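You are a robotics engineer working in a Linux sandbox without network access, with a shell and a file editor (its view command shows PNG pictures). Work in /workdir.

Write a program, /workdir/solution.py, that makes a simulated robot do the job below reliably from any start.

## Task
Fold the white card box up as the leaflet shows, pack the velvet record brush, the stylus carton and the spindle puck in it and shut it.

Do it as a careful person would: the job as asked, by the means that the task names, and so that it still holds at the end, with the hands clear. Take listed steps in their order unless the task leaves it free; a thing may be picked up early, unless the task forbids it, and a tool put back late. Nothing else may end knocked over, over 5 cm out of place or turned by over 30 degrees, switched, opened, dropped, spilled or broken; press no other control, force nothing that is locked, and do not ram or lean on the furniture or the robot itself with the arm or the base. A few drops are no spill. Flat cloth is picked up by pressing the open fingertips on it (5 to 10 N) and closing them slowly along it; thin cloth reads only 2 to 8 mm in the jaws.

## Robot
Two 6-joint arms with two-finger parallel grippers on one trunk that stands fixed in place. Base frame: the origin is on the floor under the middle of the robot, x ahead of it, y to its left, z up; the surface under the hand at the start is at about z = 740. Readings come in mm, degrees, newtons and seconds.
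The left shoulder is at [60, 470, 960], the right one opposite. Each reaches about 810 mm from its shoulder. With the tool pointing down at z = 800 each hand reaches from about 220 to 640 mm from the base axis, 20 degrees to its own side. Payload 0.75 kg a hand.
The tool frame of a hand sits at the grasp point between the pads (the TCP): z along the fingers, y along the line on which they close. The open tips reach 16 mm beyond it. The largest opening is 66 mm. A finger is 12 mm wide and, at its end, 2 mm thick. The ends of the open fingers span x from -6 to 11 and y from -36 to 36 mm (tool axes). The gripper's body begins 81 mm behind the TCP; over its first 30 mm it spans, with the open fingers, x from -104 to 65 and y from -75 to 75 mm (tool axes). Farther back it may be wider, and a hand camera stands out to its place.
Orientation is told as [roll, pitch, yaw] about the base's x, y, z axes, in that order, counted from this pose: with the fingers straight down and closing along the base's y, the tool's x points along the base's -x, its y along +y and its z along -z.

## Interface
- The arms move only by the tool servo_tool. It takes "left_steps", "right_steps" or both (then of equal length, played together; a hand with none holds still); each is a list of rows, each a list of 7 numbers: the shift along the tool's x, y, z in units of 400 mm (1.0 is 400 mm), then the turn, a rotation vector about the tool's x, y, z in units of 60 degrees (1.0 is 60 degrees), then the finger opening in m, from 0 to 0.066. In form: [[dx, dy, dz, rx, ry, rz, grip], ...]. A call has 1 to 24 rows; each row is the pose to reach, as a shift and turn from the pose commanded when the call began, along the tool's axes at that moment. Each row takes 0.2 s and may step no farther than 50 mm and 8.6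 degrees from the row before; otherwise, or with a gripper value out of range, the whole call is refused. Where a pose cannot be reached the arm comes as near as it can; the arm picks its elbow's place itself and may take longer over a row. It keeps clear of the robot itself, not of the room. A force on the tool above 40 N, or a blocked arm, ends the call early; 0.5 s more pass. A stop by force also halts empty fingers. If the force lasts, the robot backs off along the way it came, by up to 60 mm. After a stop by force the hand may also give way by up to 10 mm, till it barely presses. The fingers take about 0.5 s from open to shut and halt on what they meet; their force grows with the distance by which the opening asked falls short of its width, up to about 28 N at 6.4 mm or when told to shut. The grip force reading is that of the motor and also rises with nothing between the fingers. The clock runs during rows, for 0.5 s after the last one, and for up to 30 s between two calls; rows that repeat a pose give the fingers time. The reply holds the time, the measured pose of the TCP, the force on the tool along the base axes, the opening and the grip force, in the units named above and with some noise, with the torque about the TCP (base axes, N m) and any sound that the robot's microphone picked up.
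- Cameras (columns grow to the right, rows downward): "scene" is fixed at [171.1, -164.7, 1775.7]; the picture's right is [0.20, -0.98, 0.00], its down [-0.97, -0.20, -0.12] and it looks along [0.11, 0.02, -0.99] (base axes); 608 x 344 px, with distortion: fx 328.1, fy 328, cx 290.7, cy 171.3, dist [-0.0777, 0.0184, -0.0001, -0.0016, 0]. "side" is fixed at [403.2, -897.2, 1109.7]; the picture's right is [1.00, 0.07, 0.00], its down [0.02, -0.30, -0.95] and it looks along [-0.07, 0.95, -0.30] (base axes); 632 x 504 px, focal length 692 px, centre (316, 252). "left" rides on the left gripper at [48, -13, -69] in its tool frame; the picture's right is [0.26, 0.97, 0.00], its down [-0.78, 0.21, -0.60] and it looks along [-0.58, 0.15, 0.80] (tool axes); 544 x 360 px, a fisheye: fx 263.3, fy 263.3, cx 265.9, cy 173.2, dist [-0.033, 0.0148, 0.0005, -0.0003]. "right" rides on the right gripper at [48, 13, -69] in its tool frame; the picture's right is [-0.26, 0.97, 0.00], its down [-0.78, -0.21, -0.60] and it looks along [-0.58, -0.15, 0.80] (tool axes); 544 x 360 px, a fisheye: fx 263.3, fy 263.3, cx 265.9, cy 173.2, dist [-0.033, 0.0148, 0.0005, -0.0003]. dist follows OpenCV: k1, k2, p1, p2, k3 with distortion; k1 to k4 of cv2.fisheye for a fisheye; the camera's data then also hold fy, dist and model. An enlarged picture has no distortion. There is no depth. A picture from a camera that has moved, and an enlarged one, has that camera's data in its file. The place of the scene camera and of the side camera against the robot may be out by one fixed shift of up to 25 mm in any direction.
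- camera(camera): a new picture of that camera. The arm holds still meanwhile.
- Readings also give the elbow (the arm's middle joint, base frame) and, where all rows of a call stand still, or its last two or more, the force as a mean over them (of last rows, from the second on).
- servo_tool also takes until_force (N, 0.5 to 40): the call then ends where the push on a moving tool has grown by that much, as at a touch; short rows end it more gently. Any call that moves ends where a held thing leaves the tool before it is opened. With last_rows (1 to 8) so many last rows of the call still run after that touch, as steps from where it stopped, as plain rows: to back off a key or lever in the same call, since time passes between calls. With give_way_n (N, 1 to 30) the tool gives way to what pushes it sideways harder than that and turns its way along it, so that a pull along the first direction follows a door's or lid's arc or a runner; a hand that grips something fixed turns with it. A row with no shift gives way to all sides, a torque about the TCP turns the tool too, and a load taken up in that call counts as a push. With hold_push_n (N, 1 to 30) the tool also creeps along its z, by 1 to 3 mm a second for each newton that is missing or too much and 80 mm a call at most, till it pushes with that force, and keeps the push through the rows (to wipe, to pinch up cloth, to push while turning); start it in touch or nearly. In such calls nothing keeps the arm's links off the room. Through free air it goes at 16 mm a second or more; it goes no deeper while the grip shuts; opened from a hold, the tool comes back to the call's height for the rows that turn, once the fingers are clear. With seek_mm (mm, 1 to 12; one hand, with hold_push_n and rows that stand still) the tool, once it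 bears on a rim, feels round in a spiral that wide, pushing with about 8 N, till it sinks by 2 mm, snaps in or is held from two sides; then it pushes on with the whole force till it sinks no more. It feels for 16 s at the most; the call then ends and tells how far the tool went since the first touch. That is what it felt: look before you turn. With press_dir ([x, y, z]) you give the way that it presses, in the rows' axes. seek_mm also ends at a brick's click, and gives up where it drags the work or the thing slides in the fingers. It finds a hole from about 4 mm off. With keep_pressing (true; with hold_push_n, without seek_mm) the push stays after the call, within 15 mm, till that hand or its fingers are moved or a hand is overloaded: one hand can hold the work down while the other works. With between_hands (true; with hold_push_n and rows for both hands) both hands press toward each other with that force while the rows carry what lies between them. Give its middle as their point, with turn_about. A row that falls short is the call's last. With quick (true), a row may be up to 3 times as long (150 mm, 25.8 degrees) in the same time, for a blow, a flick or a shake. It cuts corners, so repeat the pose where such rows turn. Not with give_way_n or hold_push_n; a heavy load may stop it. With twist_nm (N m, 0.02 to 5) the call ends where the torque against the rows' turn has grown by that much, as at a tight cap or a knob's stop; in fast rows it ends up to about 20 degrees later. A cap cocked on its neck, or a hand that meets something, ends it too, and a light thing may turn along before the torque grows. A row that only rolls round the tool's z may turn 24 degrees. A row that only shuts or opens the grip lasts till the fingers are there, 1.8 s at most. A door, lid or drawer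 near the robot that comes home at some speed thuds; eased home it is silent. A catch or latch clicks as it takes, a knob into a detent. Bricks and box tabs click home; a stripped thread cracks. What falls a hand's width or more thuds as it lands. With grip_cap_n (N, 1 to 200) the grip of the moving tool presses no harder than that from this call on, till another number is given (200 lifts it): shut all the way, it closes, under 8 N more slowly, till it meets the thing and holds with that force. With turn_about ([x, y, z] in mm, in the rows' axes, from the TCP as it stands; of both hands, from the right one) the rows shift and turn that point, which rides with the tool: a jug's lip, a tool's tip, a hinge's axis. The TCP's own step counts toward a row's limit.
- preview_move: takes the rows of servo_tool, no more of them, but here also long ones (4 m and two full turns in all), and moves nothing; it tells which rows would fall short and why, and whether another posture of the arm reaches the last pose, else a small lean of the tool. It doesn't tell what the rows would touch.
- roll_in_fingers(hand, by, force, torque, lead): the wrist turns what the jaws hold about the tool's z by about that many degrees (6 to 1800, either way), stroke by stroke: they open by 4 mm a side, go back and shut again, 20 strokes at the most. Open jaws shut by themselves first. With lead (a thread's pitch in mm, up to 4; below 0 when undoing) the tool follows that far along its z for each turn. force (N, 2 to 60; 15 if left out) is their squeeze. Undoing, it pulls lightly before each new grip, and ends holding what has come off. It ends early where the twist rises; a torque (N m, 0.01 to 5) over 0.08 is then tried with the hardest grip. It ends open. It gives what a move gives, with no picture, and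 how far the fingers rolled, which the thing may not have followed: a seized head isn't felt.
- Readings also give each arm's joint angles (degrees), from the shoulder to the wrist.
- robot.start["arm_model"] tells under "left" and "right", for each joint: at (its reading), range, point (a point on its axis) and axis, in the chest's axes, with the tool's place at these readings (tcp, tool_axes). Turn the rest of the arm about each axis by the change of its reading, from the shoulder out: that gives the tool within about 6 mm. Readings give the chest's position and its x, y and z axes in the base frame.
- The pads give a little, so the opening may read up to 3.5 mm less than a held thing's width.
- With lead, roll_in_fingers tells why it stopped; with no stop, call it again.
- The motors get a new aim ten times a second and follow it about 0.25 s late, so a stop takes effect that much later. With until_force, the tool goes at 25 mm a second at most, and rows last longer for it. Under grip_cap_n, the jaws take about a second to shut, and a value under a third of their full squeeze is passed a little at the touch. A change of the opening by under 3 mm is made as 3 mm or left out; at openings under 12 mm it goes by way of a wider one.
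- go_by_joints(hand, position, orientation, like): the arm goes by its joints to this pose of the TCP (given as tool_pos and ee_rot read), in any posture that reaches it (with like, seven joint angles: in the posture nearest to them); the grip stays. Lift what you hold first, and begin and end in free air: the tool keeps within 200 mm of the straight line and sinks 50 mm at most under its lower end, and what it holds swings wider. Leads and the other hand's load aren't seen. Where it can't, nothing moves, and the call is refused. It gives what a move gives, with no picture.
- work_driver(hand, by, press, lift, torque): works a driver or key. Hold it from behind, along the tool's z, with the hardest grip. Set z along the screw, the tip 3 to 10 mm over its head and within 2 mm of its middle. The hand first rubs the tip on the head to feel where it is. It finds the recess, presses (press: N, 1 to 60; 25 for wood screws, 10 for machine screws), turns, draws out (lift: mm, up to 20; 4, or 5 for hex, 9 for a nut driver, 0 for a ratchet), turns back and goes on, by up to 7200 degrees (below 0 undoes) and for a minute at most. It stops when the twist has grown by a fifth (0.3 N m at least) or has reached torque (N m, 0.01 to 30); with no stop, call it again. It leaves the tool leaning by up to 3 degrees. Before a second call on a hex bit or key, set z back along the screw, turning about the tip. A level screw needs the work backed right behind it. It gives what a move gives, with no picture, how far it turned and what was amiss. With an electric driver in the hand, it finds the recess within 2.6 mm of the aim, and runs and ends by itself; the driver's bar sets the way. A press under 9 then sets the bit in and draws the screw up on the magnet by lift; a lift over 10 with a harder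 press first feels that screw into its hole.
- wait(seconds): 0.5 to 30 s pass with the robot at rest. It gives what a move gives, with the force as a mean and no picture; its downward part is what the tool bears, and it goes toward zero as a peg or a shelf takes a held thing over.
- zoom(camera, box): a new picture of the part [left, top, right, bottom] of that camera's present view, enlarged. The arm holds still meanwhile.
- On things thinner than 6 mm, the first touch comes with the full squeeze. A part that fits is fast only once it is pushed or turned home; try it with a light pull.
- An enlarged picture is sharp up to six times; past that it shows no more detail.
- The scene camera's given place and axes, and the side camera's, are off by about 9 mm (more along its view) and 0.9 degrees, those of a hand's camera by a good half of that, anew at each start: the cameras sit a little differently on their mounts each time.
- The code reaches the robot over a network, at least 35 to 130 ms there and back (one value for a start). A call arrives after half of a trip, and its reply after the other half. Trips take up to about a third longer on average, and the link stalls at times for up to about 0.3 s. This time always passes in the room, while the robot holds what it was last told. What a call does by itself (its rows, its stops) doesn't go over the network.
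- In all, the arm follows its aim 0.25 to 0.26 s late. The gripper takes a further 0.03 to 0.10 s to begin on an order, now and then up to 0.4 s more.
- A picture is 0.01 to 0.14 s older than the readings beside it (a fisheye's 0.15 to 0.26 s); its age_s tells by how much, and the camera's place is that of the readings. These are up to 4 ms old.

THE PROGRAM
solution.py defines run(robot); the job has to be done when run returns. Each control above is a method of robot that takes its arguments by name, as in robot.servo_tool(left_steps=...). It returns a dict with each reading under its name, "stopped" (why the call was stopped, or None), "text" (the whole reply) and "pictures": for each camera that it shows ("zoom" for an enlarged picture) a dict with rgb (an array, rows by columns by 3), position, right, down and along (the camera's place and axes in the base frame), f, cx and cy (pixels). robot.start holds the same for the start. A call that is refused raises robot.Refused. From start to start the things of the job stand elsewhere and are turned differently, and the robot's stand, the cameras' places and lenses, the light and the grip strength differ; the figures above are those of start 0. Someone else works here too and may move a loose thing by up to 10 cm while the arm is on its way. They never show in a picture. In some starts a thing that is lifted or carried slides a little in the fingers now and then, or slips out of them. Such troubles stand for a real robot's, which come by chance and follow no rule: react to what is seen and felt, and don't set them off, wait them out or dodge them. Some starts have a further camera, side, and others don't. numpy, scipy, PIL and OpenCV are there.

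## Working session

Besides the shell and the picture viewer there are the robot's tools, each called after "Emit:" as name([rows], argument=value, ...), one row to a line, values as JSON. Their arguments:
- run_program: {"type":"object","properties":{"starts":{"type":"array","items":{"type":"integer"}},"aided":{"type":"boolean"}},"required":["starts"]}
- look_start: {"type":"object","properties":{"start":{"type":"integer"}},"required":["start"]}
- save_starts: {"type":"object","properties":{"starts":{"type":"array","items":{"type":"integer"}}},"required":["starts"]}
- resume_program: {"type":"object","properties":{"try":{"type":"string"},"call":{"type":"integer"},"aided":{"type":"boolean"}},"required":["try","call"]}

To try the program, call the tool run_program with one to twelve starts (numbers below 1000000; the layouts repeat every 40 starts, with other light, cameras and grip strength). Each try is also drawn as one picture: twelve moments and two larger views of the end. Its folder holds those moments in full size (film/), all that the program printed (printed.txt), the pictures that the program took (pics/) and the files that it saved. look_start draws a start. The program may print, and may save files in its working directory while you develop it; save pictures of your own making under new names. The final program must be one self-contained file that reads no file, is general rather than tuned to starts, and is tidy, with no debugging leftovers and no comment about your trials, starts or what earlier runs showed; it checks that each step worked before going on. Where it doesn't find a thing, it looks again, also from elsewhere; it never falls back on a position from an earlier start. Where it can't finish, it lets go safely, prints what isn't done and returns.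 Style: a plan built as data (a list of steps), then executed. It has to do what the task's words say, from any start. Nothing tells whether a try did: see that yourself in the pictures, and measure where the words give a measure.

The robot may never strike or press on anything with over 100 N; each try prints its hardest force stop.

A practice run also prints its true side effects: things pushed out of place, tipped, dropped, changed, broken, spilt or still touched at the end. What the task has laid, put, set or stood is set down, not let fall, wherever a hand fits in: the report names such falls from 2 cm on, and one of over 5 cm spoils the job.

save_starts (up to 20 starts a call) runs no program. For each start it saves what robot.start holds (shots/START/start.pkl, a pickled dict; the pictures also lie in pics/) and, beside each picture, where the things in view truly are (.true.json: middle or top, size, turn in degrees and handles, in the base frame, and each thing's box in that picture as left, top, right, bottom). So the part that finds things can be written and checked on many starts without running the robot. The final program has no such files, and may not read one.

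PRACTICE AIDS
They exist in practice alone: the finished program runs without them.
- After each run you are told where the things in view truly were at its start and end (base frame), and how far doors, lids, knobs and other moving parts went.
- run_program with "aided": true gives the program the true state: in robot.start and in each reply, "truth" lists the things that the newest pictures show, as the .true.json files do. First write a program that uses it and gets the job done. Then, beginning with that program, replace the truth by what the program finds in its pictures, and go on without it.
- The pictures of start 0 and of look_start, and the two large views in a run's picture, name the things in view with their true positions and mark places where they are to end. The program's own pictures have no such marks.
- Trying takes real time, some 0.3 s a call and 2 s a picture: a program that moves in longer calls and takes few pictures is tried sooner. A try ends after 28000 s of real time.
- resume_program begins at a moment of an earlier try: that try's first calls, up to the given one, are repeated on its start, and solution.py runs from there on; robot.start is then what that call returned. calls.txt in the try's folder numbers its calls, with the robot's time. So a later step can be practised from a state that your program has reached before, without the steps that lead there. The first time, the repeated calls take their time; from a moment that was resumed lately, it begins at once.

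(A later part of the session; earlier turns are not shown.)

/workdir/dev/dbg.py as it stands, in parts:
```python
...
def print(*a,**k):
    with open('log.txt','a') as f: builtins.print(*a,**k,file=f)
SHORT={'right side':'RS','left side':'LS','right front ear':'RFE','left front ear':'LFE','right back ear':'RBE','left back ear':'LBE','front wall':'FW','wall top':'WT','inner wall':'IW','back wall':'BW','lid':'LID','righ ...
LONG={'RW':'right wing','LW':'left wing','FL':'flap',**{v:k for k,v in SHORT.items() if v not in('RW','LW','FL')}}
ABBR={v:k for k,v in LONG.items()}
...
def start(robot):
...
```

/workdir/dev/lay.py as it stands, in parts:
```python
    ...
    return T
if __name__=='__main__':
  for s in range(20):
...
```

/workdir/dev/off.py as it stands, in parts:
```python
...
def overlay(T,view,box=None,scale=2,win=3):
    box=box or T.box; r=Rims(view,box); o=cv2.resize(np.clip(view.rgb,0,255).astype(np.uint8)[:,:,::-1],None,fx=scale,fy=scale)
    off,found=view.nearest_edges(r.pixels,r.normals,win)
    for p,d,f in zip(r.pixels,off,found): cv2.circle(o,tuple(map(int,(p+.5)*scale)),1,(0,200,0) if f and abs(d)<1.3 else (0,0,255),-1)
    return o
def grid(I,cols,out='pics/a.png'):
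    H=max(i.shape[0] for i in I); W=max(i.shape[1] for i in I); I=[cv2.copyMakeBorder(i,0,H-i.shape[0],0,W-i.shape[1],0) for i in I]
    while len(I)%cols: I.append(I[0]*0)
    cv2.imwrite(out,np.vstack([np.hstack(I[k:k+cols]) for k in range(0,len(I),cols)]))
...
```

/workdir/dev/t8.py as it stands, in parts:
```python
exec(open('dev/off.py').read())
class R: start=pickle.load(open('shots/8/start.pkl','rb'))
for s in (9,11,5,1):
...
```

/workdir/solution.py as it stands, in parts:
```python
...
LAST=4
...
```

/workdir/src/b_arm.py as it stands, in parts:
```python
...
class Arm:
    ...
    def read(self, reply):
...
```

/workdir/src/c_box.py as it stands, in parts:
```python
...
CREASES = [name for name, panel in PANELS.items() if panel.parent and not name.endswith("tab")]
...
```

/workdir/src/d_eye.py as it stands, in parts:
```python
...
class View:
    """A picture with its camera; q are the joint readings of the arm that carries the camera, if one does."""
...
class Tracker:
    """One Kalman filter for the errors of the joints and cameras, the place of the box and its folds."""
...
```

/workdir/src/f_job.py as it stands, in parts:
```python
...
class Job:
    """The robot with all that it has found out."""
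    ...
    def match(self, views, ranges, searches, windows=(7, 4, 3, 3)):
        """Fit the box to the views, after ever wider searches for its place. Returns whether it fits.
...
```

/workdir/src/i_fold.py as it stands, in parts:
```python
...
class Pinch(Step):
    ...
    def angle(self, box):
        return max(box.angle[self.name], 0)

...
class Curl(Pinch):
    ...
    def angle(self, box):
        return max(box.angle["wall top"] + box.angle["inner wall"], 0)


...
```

Emit:
run_program(starts=[8,1], aided=true)

```text
start 8: the program ran to its end; ended at 394 s after 172 calls; force stops 0; side effects: none; picture: runs/056_start8/film.png
truly, at the start (base frame, mm): white card box middle [343.0, 69.0, 741.0], turned 3.0 degrees; velvet record brush middle [423.0, -366.0, 750.0], turned -64.0 degrees; white card box inside top [342.0, 71.0, 743.0], turned 3.0 degrees; stylus carton middle [437.0, -241.0, 749.0], turned 93.0 degrees; spindle puck middle [465.0, -150.0, 748.0], turned 19.0 degrees; white card box back wall middle [336.0, 177.0, 741.0], turned to -0.0 degrees (shut 90.0, open 0.0); white card box left side middle [230.0, 62.0, 741.0], turned to -0.0 degrees (shut 90.0, open 0.0); white card box right side middle [456.0, 76.0, 741.0], turned to -0.0 degrees (shut 90.0, open 0.0); white card box front wall middle [349.0, -39.0, 741.0], turned to -0.0 degrees (shut 90.0, open 0.0); white card box left back ear middle [223.0, 170.0, 741.0], turned to 0.0 degrees (shut 90.0, open 0.0); white card box right back ear middle [449.0, 183.0, 741.0], turned to 0.0 degrees (shut 90.0, open 0.0); white card box wall top middle [351.0, -69.0, 741.0], turned to -0.0 degrees (shut 90.0, open 0.0); white card box left front ear middle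 [236.0, -45.0, 741.0], turned to -0.0 degrees (shut 90.0, open 0.0); white card box right front ear middle [462.0, -32.0, 741.0], turned to -0.0 degrees (shut 90.0, open 0.0); white card box inner wall middle [352.0, -98.0, 741.0], turned to -0.0 degrees (shut 90.0, open 0.0); white card box lid middle [330.0, 280.0, 741.0], turned to 0.0 degrees (shut 90.0, open 0.0)
truly, at the end (base frame, mm): white card box middle [319.0, 67.0, 741.0], turned 6.0 degrees; velvet record brush middle [423.0, -366.0, 750.0], turned -64.0 degrees; white card box inside top [319.0, 68.0, 743.0], turned 6.0 degrees; stylus carton middle [536.0, -240.0, 749.0], turned 179.0 degrees; spindle puck middle [504.0, -332.0, 748.0], turned 19.0 degrees; white card box right side middle [404.0, 75.0, 768.0], turned to 92.4 degrees (shut 90.0, open 0.0); white card box right back ear middle [411.0, 178.0, 769.0], turned to -35.6 degrees (shut 90.0, open 0.0); white card box back wall middle [308.0, 174.0, 741.0], turned to 0.0 degrees (shut 90.0, open 0.0); white card box right front ear middle [431.0, -25.0, 769.0], turned to -35.6 degrees (shut 90.0, open 0.0); white card box inner wall middle [335.0, -100.0, 742.0], turned to -0.0 degrees (shut 90.0, open 0.0); white card box front wall middle [329.0, -41.0, 742.0], turned to 0.0 degrees (shut 90.0, open 0.0); white card box right lid wing middle [400.0, 290.0, 742.0], turned to 0.6 degrees (shut 90.0, open 0.0); white card box wall top middle [332.0, -71.0, 742.0], turned to -0.0 degrees (shut 90.0, open 0.0); white card box lid middle [298.0, 277.0, 741.0], turned to -0.0 degrees (shut 90.0, open 0.0); white card box left side middle [206.0, 56.0, 742.0], turned to 0.1 degrees (shut 90.0, open 0.0); white card box left back ear middle [196.0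, 163.0, 742.0], turned to 0.0 degrees (shut 90.0, open 0.0)
truly, parts that move: white card box back wall turns from 90 (shut) to 0 (open) degrees: -0 at the start, -0.2 to 0.1 on the way, 0 at the end; white card box left side turns from 90 (shut) to 0 (open) degrees: -0 at the start, -0 to 0.2 on the way, 0.1 at the end; white card box right side turns from 90 (shut) to 0 (open) degrees: -0 at the start, -0 to 157 on the way, 92.4 at the end; white card box front wall turns from 90 (shut) to 0 (open) degrees: -0 at the start, -0 to 0.6 on the way, 0 at the end; white card box left back ear turns from 90 (shut) to 0 (open) degrees: 0 at the start, 0 to 0 on the way, 0 at the end; white card box right back ear turns from 90 (shut) to 0 (open) degrees: 0 at the start, -67.4 to 0.4 on the way, -35.6 at the end; white card box wall top turns from 90 (shut) to 0 (open) degrees: -0 at the start, -0 to -0 on the way, -0 at the end; white card box left front ear turns from 90 (shut) to 0 (open) degrees: -0 at the start, -0 to 0.4 on the way, 0.3 at the end

start 1: the program ran to its end; ended at 209 s after 68 calls; force stops 0; side effects: none; picture: runs/056_start1/film.png
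truly, at the start (base frame, mm): white card box middle [450.0, 249.0, 741.0], turned 34.0 degrees; velvet record brush middle [427.0, -64.0, 750.0], turned -132.0 degrees; white card box inside top [449.0, 251.0, 743.0], turned 34.0 degrees; stylus carton middle [568.0, -51.0, 749.0], turned -41.0 degrees; spindle puck middle [405.0, -223.0, 748.0], turned -91.0 degrees; white card box left side middle [356.0, 187.0, 741.0], turned to -0.0 degrees (shut 90.0, open 0.0); white card box left back ear middle [297.0, 276.0, 741.0], turned to 0.0 degrees (shut 90.0, open 0.0); white card box left front ear middle [416.0, 97.0, 741.0], turned to -0.0 degrees (shut 90.0, open 0.0); white card box back wall middle [390.0, 339.0, 741.0], turned to -0.0 degrees (shut 90.0, open 0.0); white card box front wall middle [510.0, 159.0, 741.0], turned to -0.0 degrees (shut 90.0, open 0.0); white card box wall top middle [527.0, 134.0, 741.0], turned to -0.0 degrees (shut 90.0, open 0.0); white card box left lid wing middle [246.0, 371.0, 741.0], turned to 0.0 degrees (shut 90.0, open 0.0); white card box inner wall middle [543.0, 110.0, 741.0], turned to -0.0 degrees (shut 90.0, open 0.0); white card box lid middle [333.0, 425.0, 741.0], turned to 0.0 degrees (shut 90.0, open 0.0); white card box right side middle [545.0, 312.0, 741.0], turned to -0.0 degrees (shut 90.0, open 0.0); white card box right back ear middle [485.0, 401.0, 741.0], turned to 0.0 degrees (shut 90.0, open 0.0)
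truly, at the end (base frame, mm): white card box middle [450.0, 249.0, 741.0], turned 34.0 degrees; velvet record brush middle [427.0, -64.0, 750.0], turned -132.0 degrees; white card box inside top [449.0, 251.0, 743.0], turned 34.0 degrees; stylus carton middle [568.0, -51.0, 749.0], turned -41.0 degrees; spindle puck middle [405.0, -223.0, 748.0], turned -91.0 degrees; white card box lid middle [333.0, 425.0, 741.0], turned to 0.0 degrees (shut 90.0, open 0.0); white card box right lid wing middle [417.0, 485.0, 741.0], turned to 0.0 degrees (shut 90.0, open 0.0); white card box back wall middle [390.0, 339.0, 741.0], turned to -0.0 degrees (shut 90.0, open 0.0); white card box lid flap middle [279.0, 507.0, 741.0], turned to 0.0 degrees (shut 90.0, open 0.0); white card box left lid wing middle [246.0, 371.0, 741.0], turned to 0.0 degrees (shut 90.0, open 0.0); white card box right back ear middle [485.0, 401.0, 741.0], turned to 0.0 degrees (shut 90.0, open 0.0); white card box left back ear middle [297.0, 276.0, 741.0], turned to 0.0 degrees (shut 90.0, open 0.0); patching spool middle [396.0, -690.0, 767.0], turned -90.0 degrees; white card box right side middle [545.0, 312.0, 741.0], turned to -0.0 degrees (shut 90.0, open 0.0); white card box left side middle [356.0, 187.0, 741.0], turned to -0.0 degrees (shut 90.0, open 0.0); notions tin middle [526.0, -670.0, 757.0], turned -90.0 degrees
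truly, parts that move: white card box left side turns from 90 (shut) to 0 (open) degrees: -0 at the start, -0 to -0 on the way, -0 at the end; white card box left back ear turns from 90 (shut) to 0 (open) degrees: 0 at the start, 0 to 0 on the way, 0 at the end; white card box left front ear turns from 90 (shut) to 0 (open) degrees: -0 at the start, -0 to -0 on the way, -0 at the end; white card box back wall turns from 90 (shut) to 0 (open) degrees: -0 at the start, -0 to -0 on the way, -0 at the end; white card box front wall turns from 90 (shut) to 0 (open) degrees: -0 at the start, -0 to -0 on the way, -0 at the end; white card box wall top turns from 90 (shut) to 0 (open) degrees: -0 at the start, -0 to -0 on the way, -0 at the end; white card box left lid wing turns from 90 (shut) to 0 (open) degrees: 0 at the start, 0 to 0 on the way, 0 at the end; white card box inner wall turns from 90 (shut) to 0 (open) degrees: -0 at the start, -0 to -0 on the way, -0 at the end
```

```bash
cd /workdir && cat > lg.sh <<'E'
#!/bin/bash
# lg.sh RUN [step-from [step-to]]  -> log; B=1 brief (no move lines)
cd /workdir; f=$(ls -d runs/$1* | tail -1)/log.txt
awk -v a=${2:-0} -v b=${3:-99} '/^#### [0-9]/{s=$2} s>=a&&s<=b' $f | { [ -n "$B" ] && grep -v '^  [0-9]' || cat; } | sed -E 's/\[ +/[/g; s/ +/ /g; s/:[0-9]+//g' | cut -c1-${W:-170}
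E
B=1 ./lg.sh 056_start1 3; ./lg.sh 056_start8 3
```

```text
#### 3 make room for folding call 45 t=132.7
* 46 take_stock<do s ok 393/397 at [347.3 70. 3.8] d[4.3 1. 0.8]
+ 46 take_stock<do s brush (array([430.6, -364.7, -63.4]), np.float64(0.0), array([7.6, 1.3, 0.6]))
+ 46 take_stock<do s carton (array([445. , -240.3, -86.8]), np.float64(0.0), array([8. , 0.7, 0.2]))
+ 46 take_stock<do s puck (array([471. , -148.5, 0. ]), np.float64(0.0), array([6. , 1.5, -19. ]))
> grip stylus carton 0 0 0 [445. -240.3 -86.8] -> [540. -240. 0.] 0.0s
 48 travel<hover r [79.2 -315.7 80.5] e [2.4 0.5 0.5] F [-10 -6 0] o66.0/0.0 
+ 49 pick_up<move_item r carton (array([442.4, -241.5, -86.6]), np.float64(0.0), array([5.4, -0.5, 0.4]))
 50 travel<pick_up r [73.6 -317.6 26.7] e [-0.5 -0.5 -0.3] F [2 0 4] o58.1/0.1 
 51 pick_up<move_item r [73.3 -316.6 4.4] e [-0.8 0.5 -0.6] F [2 0 3] o58.1/0.1 
 52 pick_up<move_item r [72.2 -316.8 2.7] e [-1.9 0.4 -2.3] F [1 -1 5] o37.3/6.0 carton=(433,-241,749,93,0)
 53 move_item<park r [171.3 -323.1 14.8] e [-0.3 -0.9 -0.2] F [-14 -6 2] o37.3/5.6 carton=(532,-242,761,179,0)
 54 set_down<move_item r [173.6 -322.3 12.9] e [2. -0.1 -0.1] F [-5 -3 3] o37.3/6.3 carton=(534,-241,759,180,0)
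 55 set_down<move_item r [175.7 -321.5 6.6] e [4.1 0.6 2.6] F [2 1 3] o37.3/6.0 carton=(536,-240,753,180,0)
 56 set_down<move_item r [174.1 -322.2 6.2] e [2.5 -0. 1.2] F [8 4 0] o48.2/0.0 carton=(536,-240,749,179,0)
 57 set_down<move_item r [172.8 -323.1 80.8] e [1.2 -0.9 0.8] F [-1 -1 -6] o48.2/0.0 
 58 travel<hover r [172.9 -323.3 92.2] e [1.3 -1.2 2.2] F [-1 -1 -5] o66.0/0.0 
+ 59 set_down<move_item r carton (array([543., -239., 0.]), np.float64(0.0), array([7., 1., 1.]))
> grip spindle puck 0 0 0 [471. -148.5 0. ] -> [510. -330. 0.] 0.0s
 60 travel<hover r [107.9 -226.7 80.8] e [-0.9 -0.5 0.8] F [13 8 -3] o66.0/0.0 
+ 61 pick_up<move_item r puck (array([470.5, -149.5, 0. ]), np.float64(0.0), array([5.5, 0.5, -19. ]))
 62 travel<pick_up r [107.2 -227.3 26.6] e [-1.1 -0.1 -0.4] F [-1 0 3] o58.1/0.0 
 63 pick_up<move_item r [108. -226.8 4.8] e [-0.3 0.5 -0.2] F [1 0 3] o58.1/0.0 
 64 pick_up<move_item r [107.2 -226.8 2.7] e [-1.1 0.4 -2.3] F [0 -1 7] o37.0/9.4 
 65 move_item<park r [136.8 -409.5 32.7] e [1.1 0.4 -0.3] F [12 4 -3] o37.0/9.3 puck=(507,-330,779,19,0)
 66 set_down<move_item r [134.4 -411.1 11.7] e [-1.2 -1.2 -1.3] F [-4 -1 4] o37.0/9.2 puck=(504,-332,757,19,0)
 67 set_down<move_item r [134.4 -411.1 3.5] e [-1.3 -1.1 -0.5] F [-2 1 3] o37.0/9.3 puck=(504,-332,749,19,0)
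 68 set_down<move_item r [133.5 -411.6 2.1] e [-2.2 -1.7 -2.9] F [8 3 -2] o47.9/0.1 
 69 set_down<move_item r [135.6 -411.3 79.4] e [-0.1 -1.4 -0.6] F [-1 0 -6] o47.9/0.1 
 70 travel<hover r [134.6 -411.7 90.1] e [-1.1 -1.7 0.1] F [-1 1 -6] o66.0/0.1 
+ 71 set_down<move_item r puck (array([510. , -331.5, 0. ]), np.float64(0.0), array([6. , 0.5, -19. ]))
#### 4 fold the right side call 71 t=182.0
 72 travel<watch r [-17.8 -269.9 149.5] e [0.2 -0.5 -0.5] F [8 6 -2] o66.0/0.0 
 74 travel<hover l [100.5 45.4 94.8] e [0.9 0.4 -0.2] F [-9 9 2] o66.0/0.1 
* 76 look<approach l+r ok 487/494 at [347.1 70. 3.8] d[4.1 1. 0.8]
 77 travel<press l [77.4 45.3 8. ] e [-0.9 0.3 -1. ] F [0 -2 3] o66.0/0.0 
 78 settle<press l [77.7 45.1 8.9] e [-0.7 0.1 -0.1] F [8 -9 -5] o66.0/0.1 
 79 press<set_on l [79.2 45.2 2.8] e [0.9 0.2 -0.2] F [0 -5 22] o65.0/0.2 
 80 stroke<do l [81.7 46. 3. ] e [2.5 0.9 0.1] F [6 1 16] o58.7/7.8 
 81 stroke<do l [82.9 46.8 4. ] e [3.7 1.6 0.5] F [10 -8 12] o54.1/6.2 RS=35.3
 82 come_off<stroke l [81.3 44.5 13. ] e [0. -0.6 1.5] F [-10 10 2] o66.0/0.0 box=(339,70,742,4,0) RS=13.2
 83 travel<hover l [114.3 44.1 98. ] e [0.1 -1.1 3. ] F [-1 0 -5] o66.0/0.1 
* 85 look<do l+r ok 386/486 at [343. 70.6 4.6] d[4. 0.6 0.6] RS=58(-45~1.2) RBE=-34(+34~4.0) RFE=-17(+17~1.9)
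 86 travel<hover l [99. 44.4 95.7] e [-0.6 -0.6 0.7] F [12 -11 -3] o66.0/0.1 
 87 travel<press l [53.5 44.4 9.6] e [-1. -0.6 0.6] F [1 -1 5] o66.0/0.0 RS=10.8
 88 settle<press l [53.9 44.9 8.6] e [-0.6 -0.1 -0.4] F [2 -3 5] o66.0/0.1 RS=9.2
 89 press<set_on l [54.6 44.9 2.6] e [0.1 -0.1 -0.4] F [3 -5 24] o66.0/0.0 RS=-0.0
 90 stroke<do l [54.8 45.3 3. ] e [0.2 0.4 0.3] F [11 -9 13] o64.7/4.4 
 91 stroke<do l [54.6 45.5 4.2] e [-0. 0.5 0.6] F [-1 0 25] o14.9/0.1 RS=7.1
 92 stroke<do l [54.4 45.5 4.2] e [-0.2 0.6 0.6] F [1 -5 9] o16.2/0.0 
 93 come_off<stroke l [56.7 45.9 10.5] e [0.1 1. -1. ] F [-9 10 3] o65.7/0.1 box=(341,71,742,5,0)
 94 travel<hover l [89.7 44.7 96.6] e [0.1 -0.2 1.6] F [0 -1 -6] o65.7/0.0 
* 96 look<do l+r ok 463/472 at [345.5 71.8 5.1] d[4.5 0.8 0.1] RS=7(-0~0.9) RBE=1(-1~1.3) RFE=-0(+0~0.8)
 97 travel<hover l [99.6 44.1 95.3] e [-0. -0.9 0.3] F [-10 10 0] o65.7/0.1 
 98 travel<press l [77.9 45.2 8.2] e [-0.1 0.2 -0.8] F [1 -3 4] o65.7/0.2 
 99 press<set_on l [78.5 45.8 3.1] e [0.4 0.8 0.1] F [-1 0 23] o64.7/0.1 
 100 stroke<do l [81.9 46. 2.9] e [3.4 0.2 -0.1] F [10 -6 15] o59.7/9.7 box=(344,71,741,5,0)
 101 stroke<do l [82.9 47.7 3.9] e [4.5 1.9 0.3] F [10 -8 12] o52.8/6.8 box=(340,71,741,5,0) RS=41.7
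 102 come_off<stroke l [80.3 44.5 12.1] e [-0.2 -1.4 0.5] F [-10 10 2] o65.7/0.1 box=(337,72,742,5,0) RS=17.5
 103 travel<hover l [114.2 45.1 96.7] e [0.7 -0.7 1.7] F [-1 0 -6] o65.7/0.0 
* 105 look<do l+r ok 361/453 at [341. 72.7 5.5] d[4. 0.7 0.5] RS=54(-36~1.5) RBE=8(-8~3.8) RFE=-15(+15~1.5)
 106 travel<hover l [100.1 45. 94.2] e [0.5 -0. -0.8] F [11 -10 -2] o65.7/0.1 
 107 travel<press l [57.1 44. 10. ] e [-0.8 -1. 1. ] F [0 2 5] o65.7/0.2 RS=10.5
 108 settle<press l [58.1 43.8 8.2] e [0.3 -1.2 -0.8] F [-5 4 4] o65.3/0.1 RS=8.4
 109 settle<press l [58.2 44.4 9.8] e [0.4 -0.6 0.8] F [8 -12 -4] o65.3/0.0 box=(339,72,742,5,0) RS=10.1
 110 press<set_on l [58.5 45.6 2.7] e [0.7 0.6 -0.3] F [0 -2 26] o65.3/0.1 RS=-0.0
 111 stroke<do l [58.4 45.6 3.1] e [-0.1 -0. 0.4] F [7 -2 15] o63.7/6.9 
 112 stroke<do l [59.4 45.5 4.2] e [0.9 -0.1 0.6] F [0 -1 23] o11.6/0.1 RS=8.3
 113 stroke<do l [59.3 45.6 4.1] e [0.8 -0. 0.6] F [0 2 10] o13.5/0.0 
 114 come_off<stroke l [61. 45.1 10.4] e [0.4 -0.5 -1.2] F [-8 10 2] o65.7/0.0 
 115 travel<hover l [92.9 44.3 95.7] e [-0.6 -1.3 0.7] F [0 0 -5] o65.7/0.3 
* 117 look<do l+r ok 464/471 at [343.7 73.3 6.4] d[4.7 1.3 0.4] RS=11(-2~1.1) RBE=-1(+1~1.2) RFE=-1(+1~0.9)
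 118 travel<hover l [99.3 44.7 94.5] e [-0.3 -0.3 -0.5] F [-7 7 2] o65.7/0.1 
 119 travel<press l [76.1 45.2 8.3] e [-1.5 0.2 -0.7] F [2 -2 3] o65.7/0.1 
 120 settle<press l [79.3 44.1 9.1] e [1.6 -0.9 0.1] F [-8 9 3] o65.7/0.0 
 121 settle<press l [78.3 47.4 7.2] e [0.7 2.4 -1.8] F [0 -1 3] o65.7/0.0 
 122 settle<press l [77.7 44. 10.3] e [-0. -1. 1.3] F [0 -1 -6] o65.7/0.0 
 123 press<set_on l [78.1 44.4 3.2] e [0.4 -0.6 0.2] F [0 -1 21] o66.0/0.2 
 124 stroke<do l [78.1 44.3 3. ] e [0. -0.2 -0.2] F [6 -3 17] o60.7/6.3 
 125 stroke<do l [79.5 44.5 4.5] e [1.4 0.1 0.4] F [3 -2 22] o54.5/4.3 RS=61.2
 126 come_off<stroke l [79.8 43.3 13.1] e [-0.3 -1.1 1.1] F [-9 9 3] o66.0/0.0 RS=28.1
 127 travel<hover l [113. 43.3 96.4] e [-0.1 -1.1 1.4] F [0 0 -6] o66.0/0.0 
* 129 look<do l+r ok 448/457 at [342.9 72.4 6.7] d[3.9 0.4 0.7] RS=27(+1~1.1) RBE=1(-1~1.7) RFE=0(-0~0.9)
 130 travel<hover l [99.3 44.6 94.5] e [-0.3 -0.4 -0.5] F [11 -12 -2] o66.0/0.1 
 131 travel<press l [73.2 44.9 8. ] e [0. -0.1 -1. ] F [0 -1 3] o66.0/0.0 
 132 settle<press l [73.4 46. 8.5] e [0.3 1. -0.5] F [7 -7 -6] o66.0/0.1 
 133 press<set_on l [73.1 47. 2.9] e [-0.1 2. -0.1] F [-1 3 24] o66.0/0.1 
 134 stroke<do l [72.8 46.8 3.2] e [-0.3 -0.2 0.3] F [9 -7 16] o59.1/6.2 
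!! stopped stopped in row 18 (left hand): the held thing left the tool; the commanded pose is now the measured one
 135 stroke<do l [89.3 46.3 20.1] e [0. 0. 0.] F [-1 -1 2] o43.2/0.3 RS=90.3
While trying to fold the right side: stopped in row 18 (left hand): the held thing left the tool; the commanded pose is now the measured one
 136 recover l [69.7 43.9 109.8] e [1.8 -2.5 9.8] F [0 0 -6] o53.1/0.0 box=(320,68,741,5,0) RS=44.5
 139 travel<watch l [35.9 307.3 245.3] e [-0.2 -0.6 0.3] F [8 -5 1] o66.0/0.2 
 140 travel<watch r [-30.8 -268.9 155.9] e [0.7 -0.7 5.9] F [3 2 0] o66.0/0.0 
* 142 look<look_again l+r ok 599/621 at [324. 68.7 5.9] d[4. 0.7 0.9] RS=45(-1~0.9) RBE=-1(+1~1.0) RFE=-1(+1~1.0)
 143 travel<watch r [-20.4 -269. 148.7] e [1.1 0.2 -1.3] F [8 5 -2] o66.0/0.0 
 145 travel<hover l [99.8 44.2 94.6] e [0.2 -0.8 -0.4] F [-7 10 1] o66.0/0.0 
* 147 look<approach l+r ok 415/424 at [324.3 68.8 5.8] d[4.3 0.8 0.8]
 148 travel<press l [62.1 43.8 7.4] e [-1.9 -1.2 -1.6] F [3 -2 4] o66.0/0.1 
 149 settle<press l [64.1 44.6 10.4] e [0.1 -0.4 1.4] F [-1 1 -6] o66.0/0.1 
 150 settle<press l [64.5 44.8 9.5] e [0.5 -0.2 0.5] F [8 -11 -4] o66.0/0.1 
 151 press<set_on l [64.8 46.4 2.9] e [0.8 1.4 -0.1] F [-2 2 21] o66.0/0.2 
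 152 stroke<do l [64.5 46.5 2.8] e [-0.2 0.1 -0.1] F [-1 3 12] o55.1/0.7 RS=47.7
 153 stroke<do l [65.4 46.4 4.1] e [0.6 -0. 0.3] F [0 0 23] o17.5/0.2 RS=129.8
 154 stroke<do l [65.4 46.3 4. ] e [0.6 -0.1 0.2] F [2 1 20] o13.2/10.0 RS=141.2 RBE=-13.6 RFE=-13.6
 155 come_off<stroke l [67. 45.1 12.2] e [0.2 -1.3 0.4] F [-9 9 3] o66.0/0.1 RS=79.1 RBE=0.4 RFE=0.2
 156 travel<hover l [100.1 46.7 95.1] e [0.3 0.3 0.1] F [0 0 -5] o66.0/0.1 
* 158 look<do l+r ok 335/345 at [324.4 68.4 5.8] d[4.4 0.4 0.8] RS=79(+0~0.5) RBE=1(-1~2.2) RFE=0(+0~0.5)
 159 travel<hover l [99.6 45.4 96.7] e [0. 0.4 1.7] F [-6 9 2] o66.0/0.0 
 160 travel<press l [41.8 44.8 8.2] e [-0.8 -0.2 -0.8] F [1 -2 2] o66.0/0.0 
 161 settle<press l [42.4 44. 7.8] e [-0.2 -1. -1.2] F [-7 9 2] o66.0/0.1 
 162 settle<press l [43.8 44.6 9.9] e [1.2 -0.4 0.9] F [7 -10 -4] o66.0/0.2 
 163 settle<press l [42.1 45.9 8.3] e [-0.5 0.9 -0.7] F [-2 3 3] o66.0/0.0 
 164 press<set_on l [40.6 47.1 2.8] e [-2. 2.1 -0.2] F [-1 1 23] o66.0/0.0 
 165 press_over<do l [40.7 47. 4.2] e [0.2 -0.1 0.5] F [2 0 20] o63.7/0.1 RS=99.2
 166 press_over<do l [42.8 46.9 4. ] e [2.2 -0.2 0.3] F [3 0 20] o31.4/0.1 RS=135.3 RBE=-2.9 RFE=-3.0
 167 press_over<do l [42.5 46.6 4.2] e [1.9 -0.5 0.5] F [6 3 21] o23.8/15.7 RS=147.2 RBE=-27.3 RFE=-27.3
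 169 come_off<press_over l [44.3 45.6 11.8] e [1.7 -1.5 0.1] F [-8 9 2] o66.0/0.2 RS=92.4 RBE=-35.6 RFE=-35.6
 170 travel<hover l [76.3 47.1 95.2] e [0.7 0. 0.2] F [0 0 -6] o66.0/0.0 
* 172 look<do l+r ok 399/436 at [322.9 67.3 6. ] d[3.9 0.3 -0. ] RS=92(+0~0.3) RBE=-35(-0~0.8) RFE=-35(-0~0.8)
```

```bash
cd /workdir && B=1 ./lg.sh 056_start1 | head -50; cat > dev/rp.py <<'E'
# replay recorded looks: python3 dev/rp.py RUN n1,n2 -> overlays
exec(open('dev/off.py').read())
class R: start=pickle.load(open('shots/8/start.pkl','rb'))
ABBR={'right side':'RS','left side':'LS','right front ear':'RFE','left front ear':'LFE','right back ear':'RBE','left back ear':'LBE','front wall':'FW','wall top':'WT','inner wall':'IW','back wall':'BW','lid':'LID','right wing':'RW','left wing':'LW','flap':'FL'}
_fit=Tracker.fit
def fit(s,*a):
    global LAST; LAST=(s,*_fit(s,*a)); return LAST[1:]
Tracker.fit=fit
def replay(r,args=None):
    job=Job(R); job.tracker.state=r['state'].copy(); job.tracker.doubt=r['doubt'].copy(); V=[View(*v) for v in r['views']]; t=time.time()
    ok=job.match(V,*(args or r['args'])); T,p,f=LAST; b=T.box
    print(r['n'],ok,f'{f.sum()}/{len(f)} {time.time()-t:.1f}s',b.place,*[f"{ABBR[n]}={b.angle[n]:.0f}({r['truth'].get(ABBR[n],0)-b.angle[n]:+.0f},{f[p==n].sum()}/{(p==n).sum()})" for n in CREASES if abs(r['truth'].get(ABBR[n],0)-b.angle[n])>2 or f[p==n].sum()<.6*(p==n).sum()-2])
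    return T,V
if __name__=='__main__' and len(sys.argv)>2:
    rec=pickle.load(open(sorted(glob.glob('runs/'+sys.argv[1]+'*/rec.pkl'))[-1],'rb')); I=[]
    for r in rec:
        if sys.argv[2]=='all' or str(r['n']) in sys.argv[2].split(','):
            T,V=replay(r); I+=[overlay(T,v,scale=1) for v in V]
    grid(I[:12],min(len(I),3 if len(I)!=4 else 2))
E
python3 dev/rp.py 056_start8 85,105
```

```text
#### 0 find the blank, the table's edges and the leaflet call 2 t=1.7
* 7 do s ok 401/407 at [452.9 257.6 33.9] d[2.9 8.6 -0.1]
#### 1 calibrate the left hand call 7 t=16.9
* 9 do l ok 287/301 at [448.7 255.3 33.6] d[-1.3 6.3 -0.4]
* 12 do l ok 214/234 at [448.7 256.3 33.9] d[-1.3 7.3 -0.1]
* 17 do l ok 335/346 at [448.6 255.1 34.1] d[-1.4 6.1 0.1]
* 20 do l ok 360/372 at [449. 254.9 34.2] d[-1. 5.9 0.2]
* 23 do l ok 220/245 at [449.1 254.8 34.2] d[-0.9 5.8 0.2]
* 26 do l ok 196/233 at [449.2 254.7 34.2] d[-0.8 5.7 0.2]
#### 2 calibrate the right hand call 28 t=90.6
* 31 do r ok 231/269 at [444.9 246.9 33.1] d[-5.1 -2.1 -0.9]
* 33 do r ok 244/260 at [446.7 250. 33.5] d[-3.3 1. -0.5]
* 36 do r ok 277/306 at [446.5 249.6 33.5] d[-3.5 0.6 -0.5]
While trying to calibrate the right hand: the right hand's camera does not make out the blank
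* 41 do r ok 212/252 at [446.4 249.6 33.5] d[-3.6 0.6 -0.5]
* 44 do r ok 209/222 at [446.2 249. 33.4] d[-3.8 0. -0.6]
* 46 do r ok 254/275 at [446.2 249.2 33.4] d[-3.8 0.2 -0.6]
While trying to calibrate the right hand: the right hand's camera does not make out the blank
* 51 do r ok 216/253 at [446.2 249.1 33.4] d[-3.8 0.1 -0.6]
* 54 do r ok 206/220 at [446.1 248.8 33.4] d[-3.9 -0.2 -0.6]
* 56 do r ok 253/275 at [446.1 248.9 33.4] d[-3.9 -0.1 -0.6]
While trying to calibrate the right hand: the right hand's camera does not make out the blank
* 61 do r ok 221/254 at [446.1 248.9 33.4] d[-3.9 -0.1 -0.6]
* 64 do r ok 209/218 at [446. 248.8 33.4] d[-4. -0.2 -0.6]
* 66 do r ok 250/273 at [446. 248.8 33.4] d[-4. -0.2 -0.6]
While trying to calibrate the right hand: the right hand's camera does not make out the blank
#### FAILED 2
85 True 386/486 1.3s [342.99  70.57   4.63] RS=58(-45,44/85) RBE=-34(+34,1/14) RFE=-17(+17,18/58)
105 True 361/453 1.3s [341.    72.69   5.5 ] RS=54(-36,44/79) RBE=8(-8,1/18) RFE=-15(+15,22/57)
```

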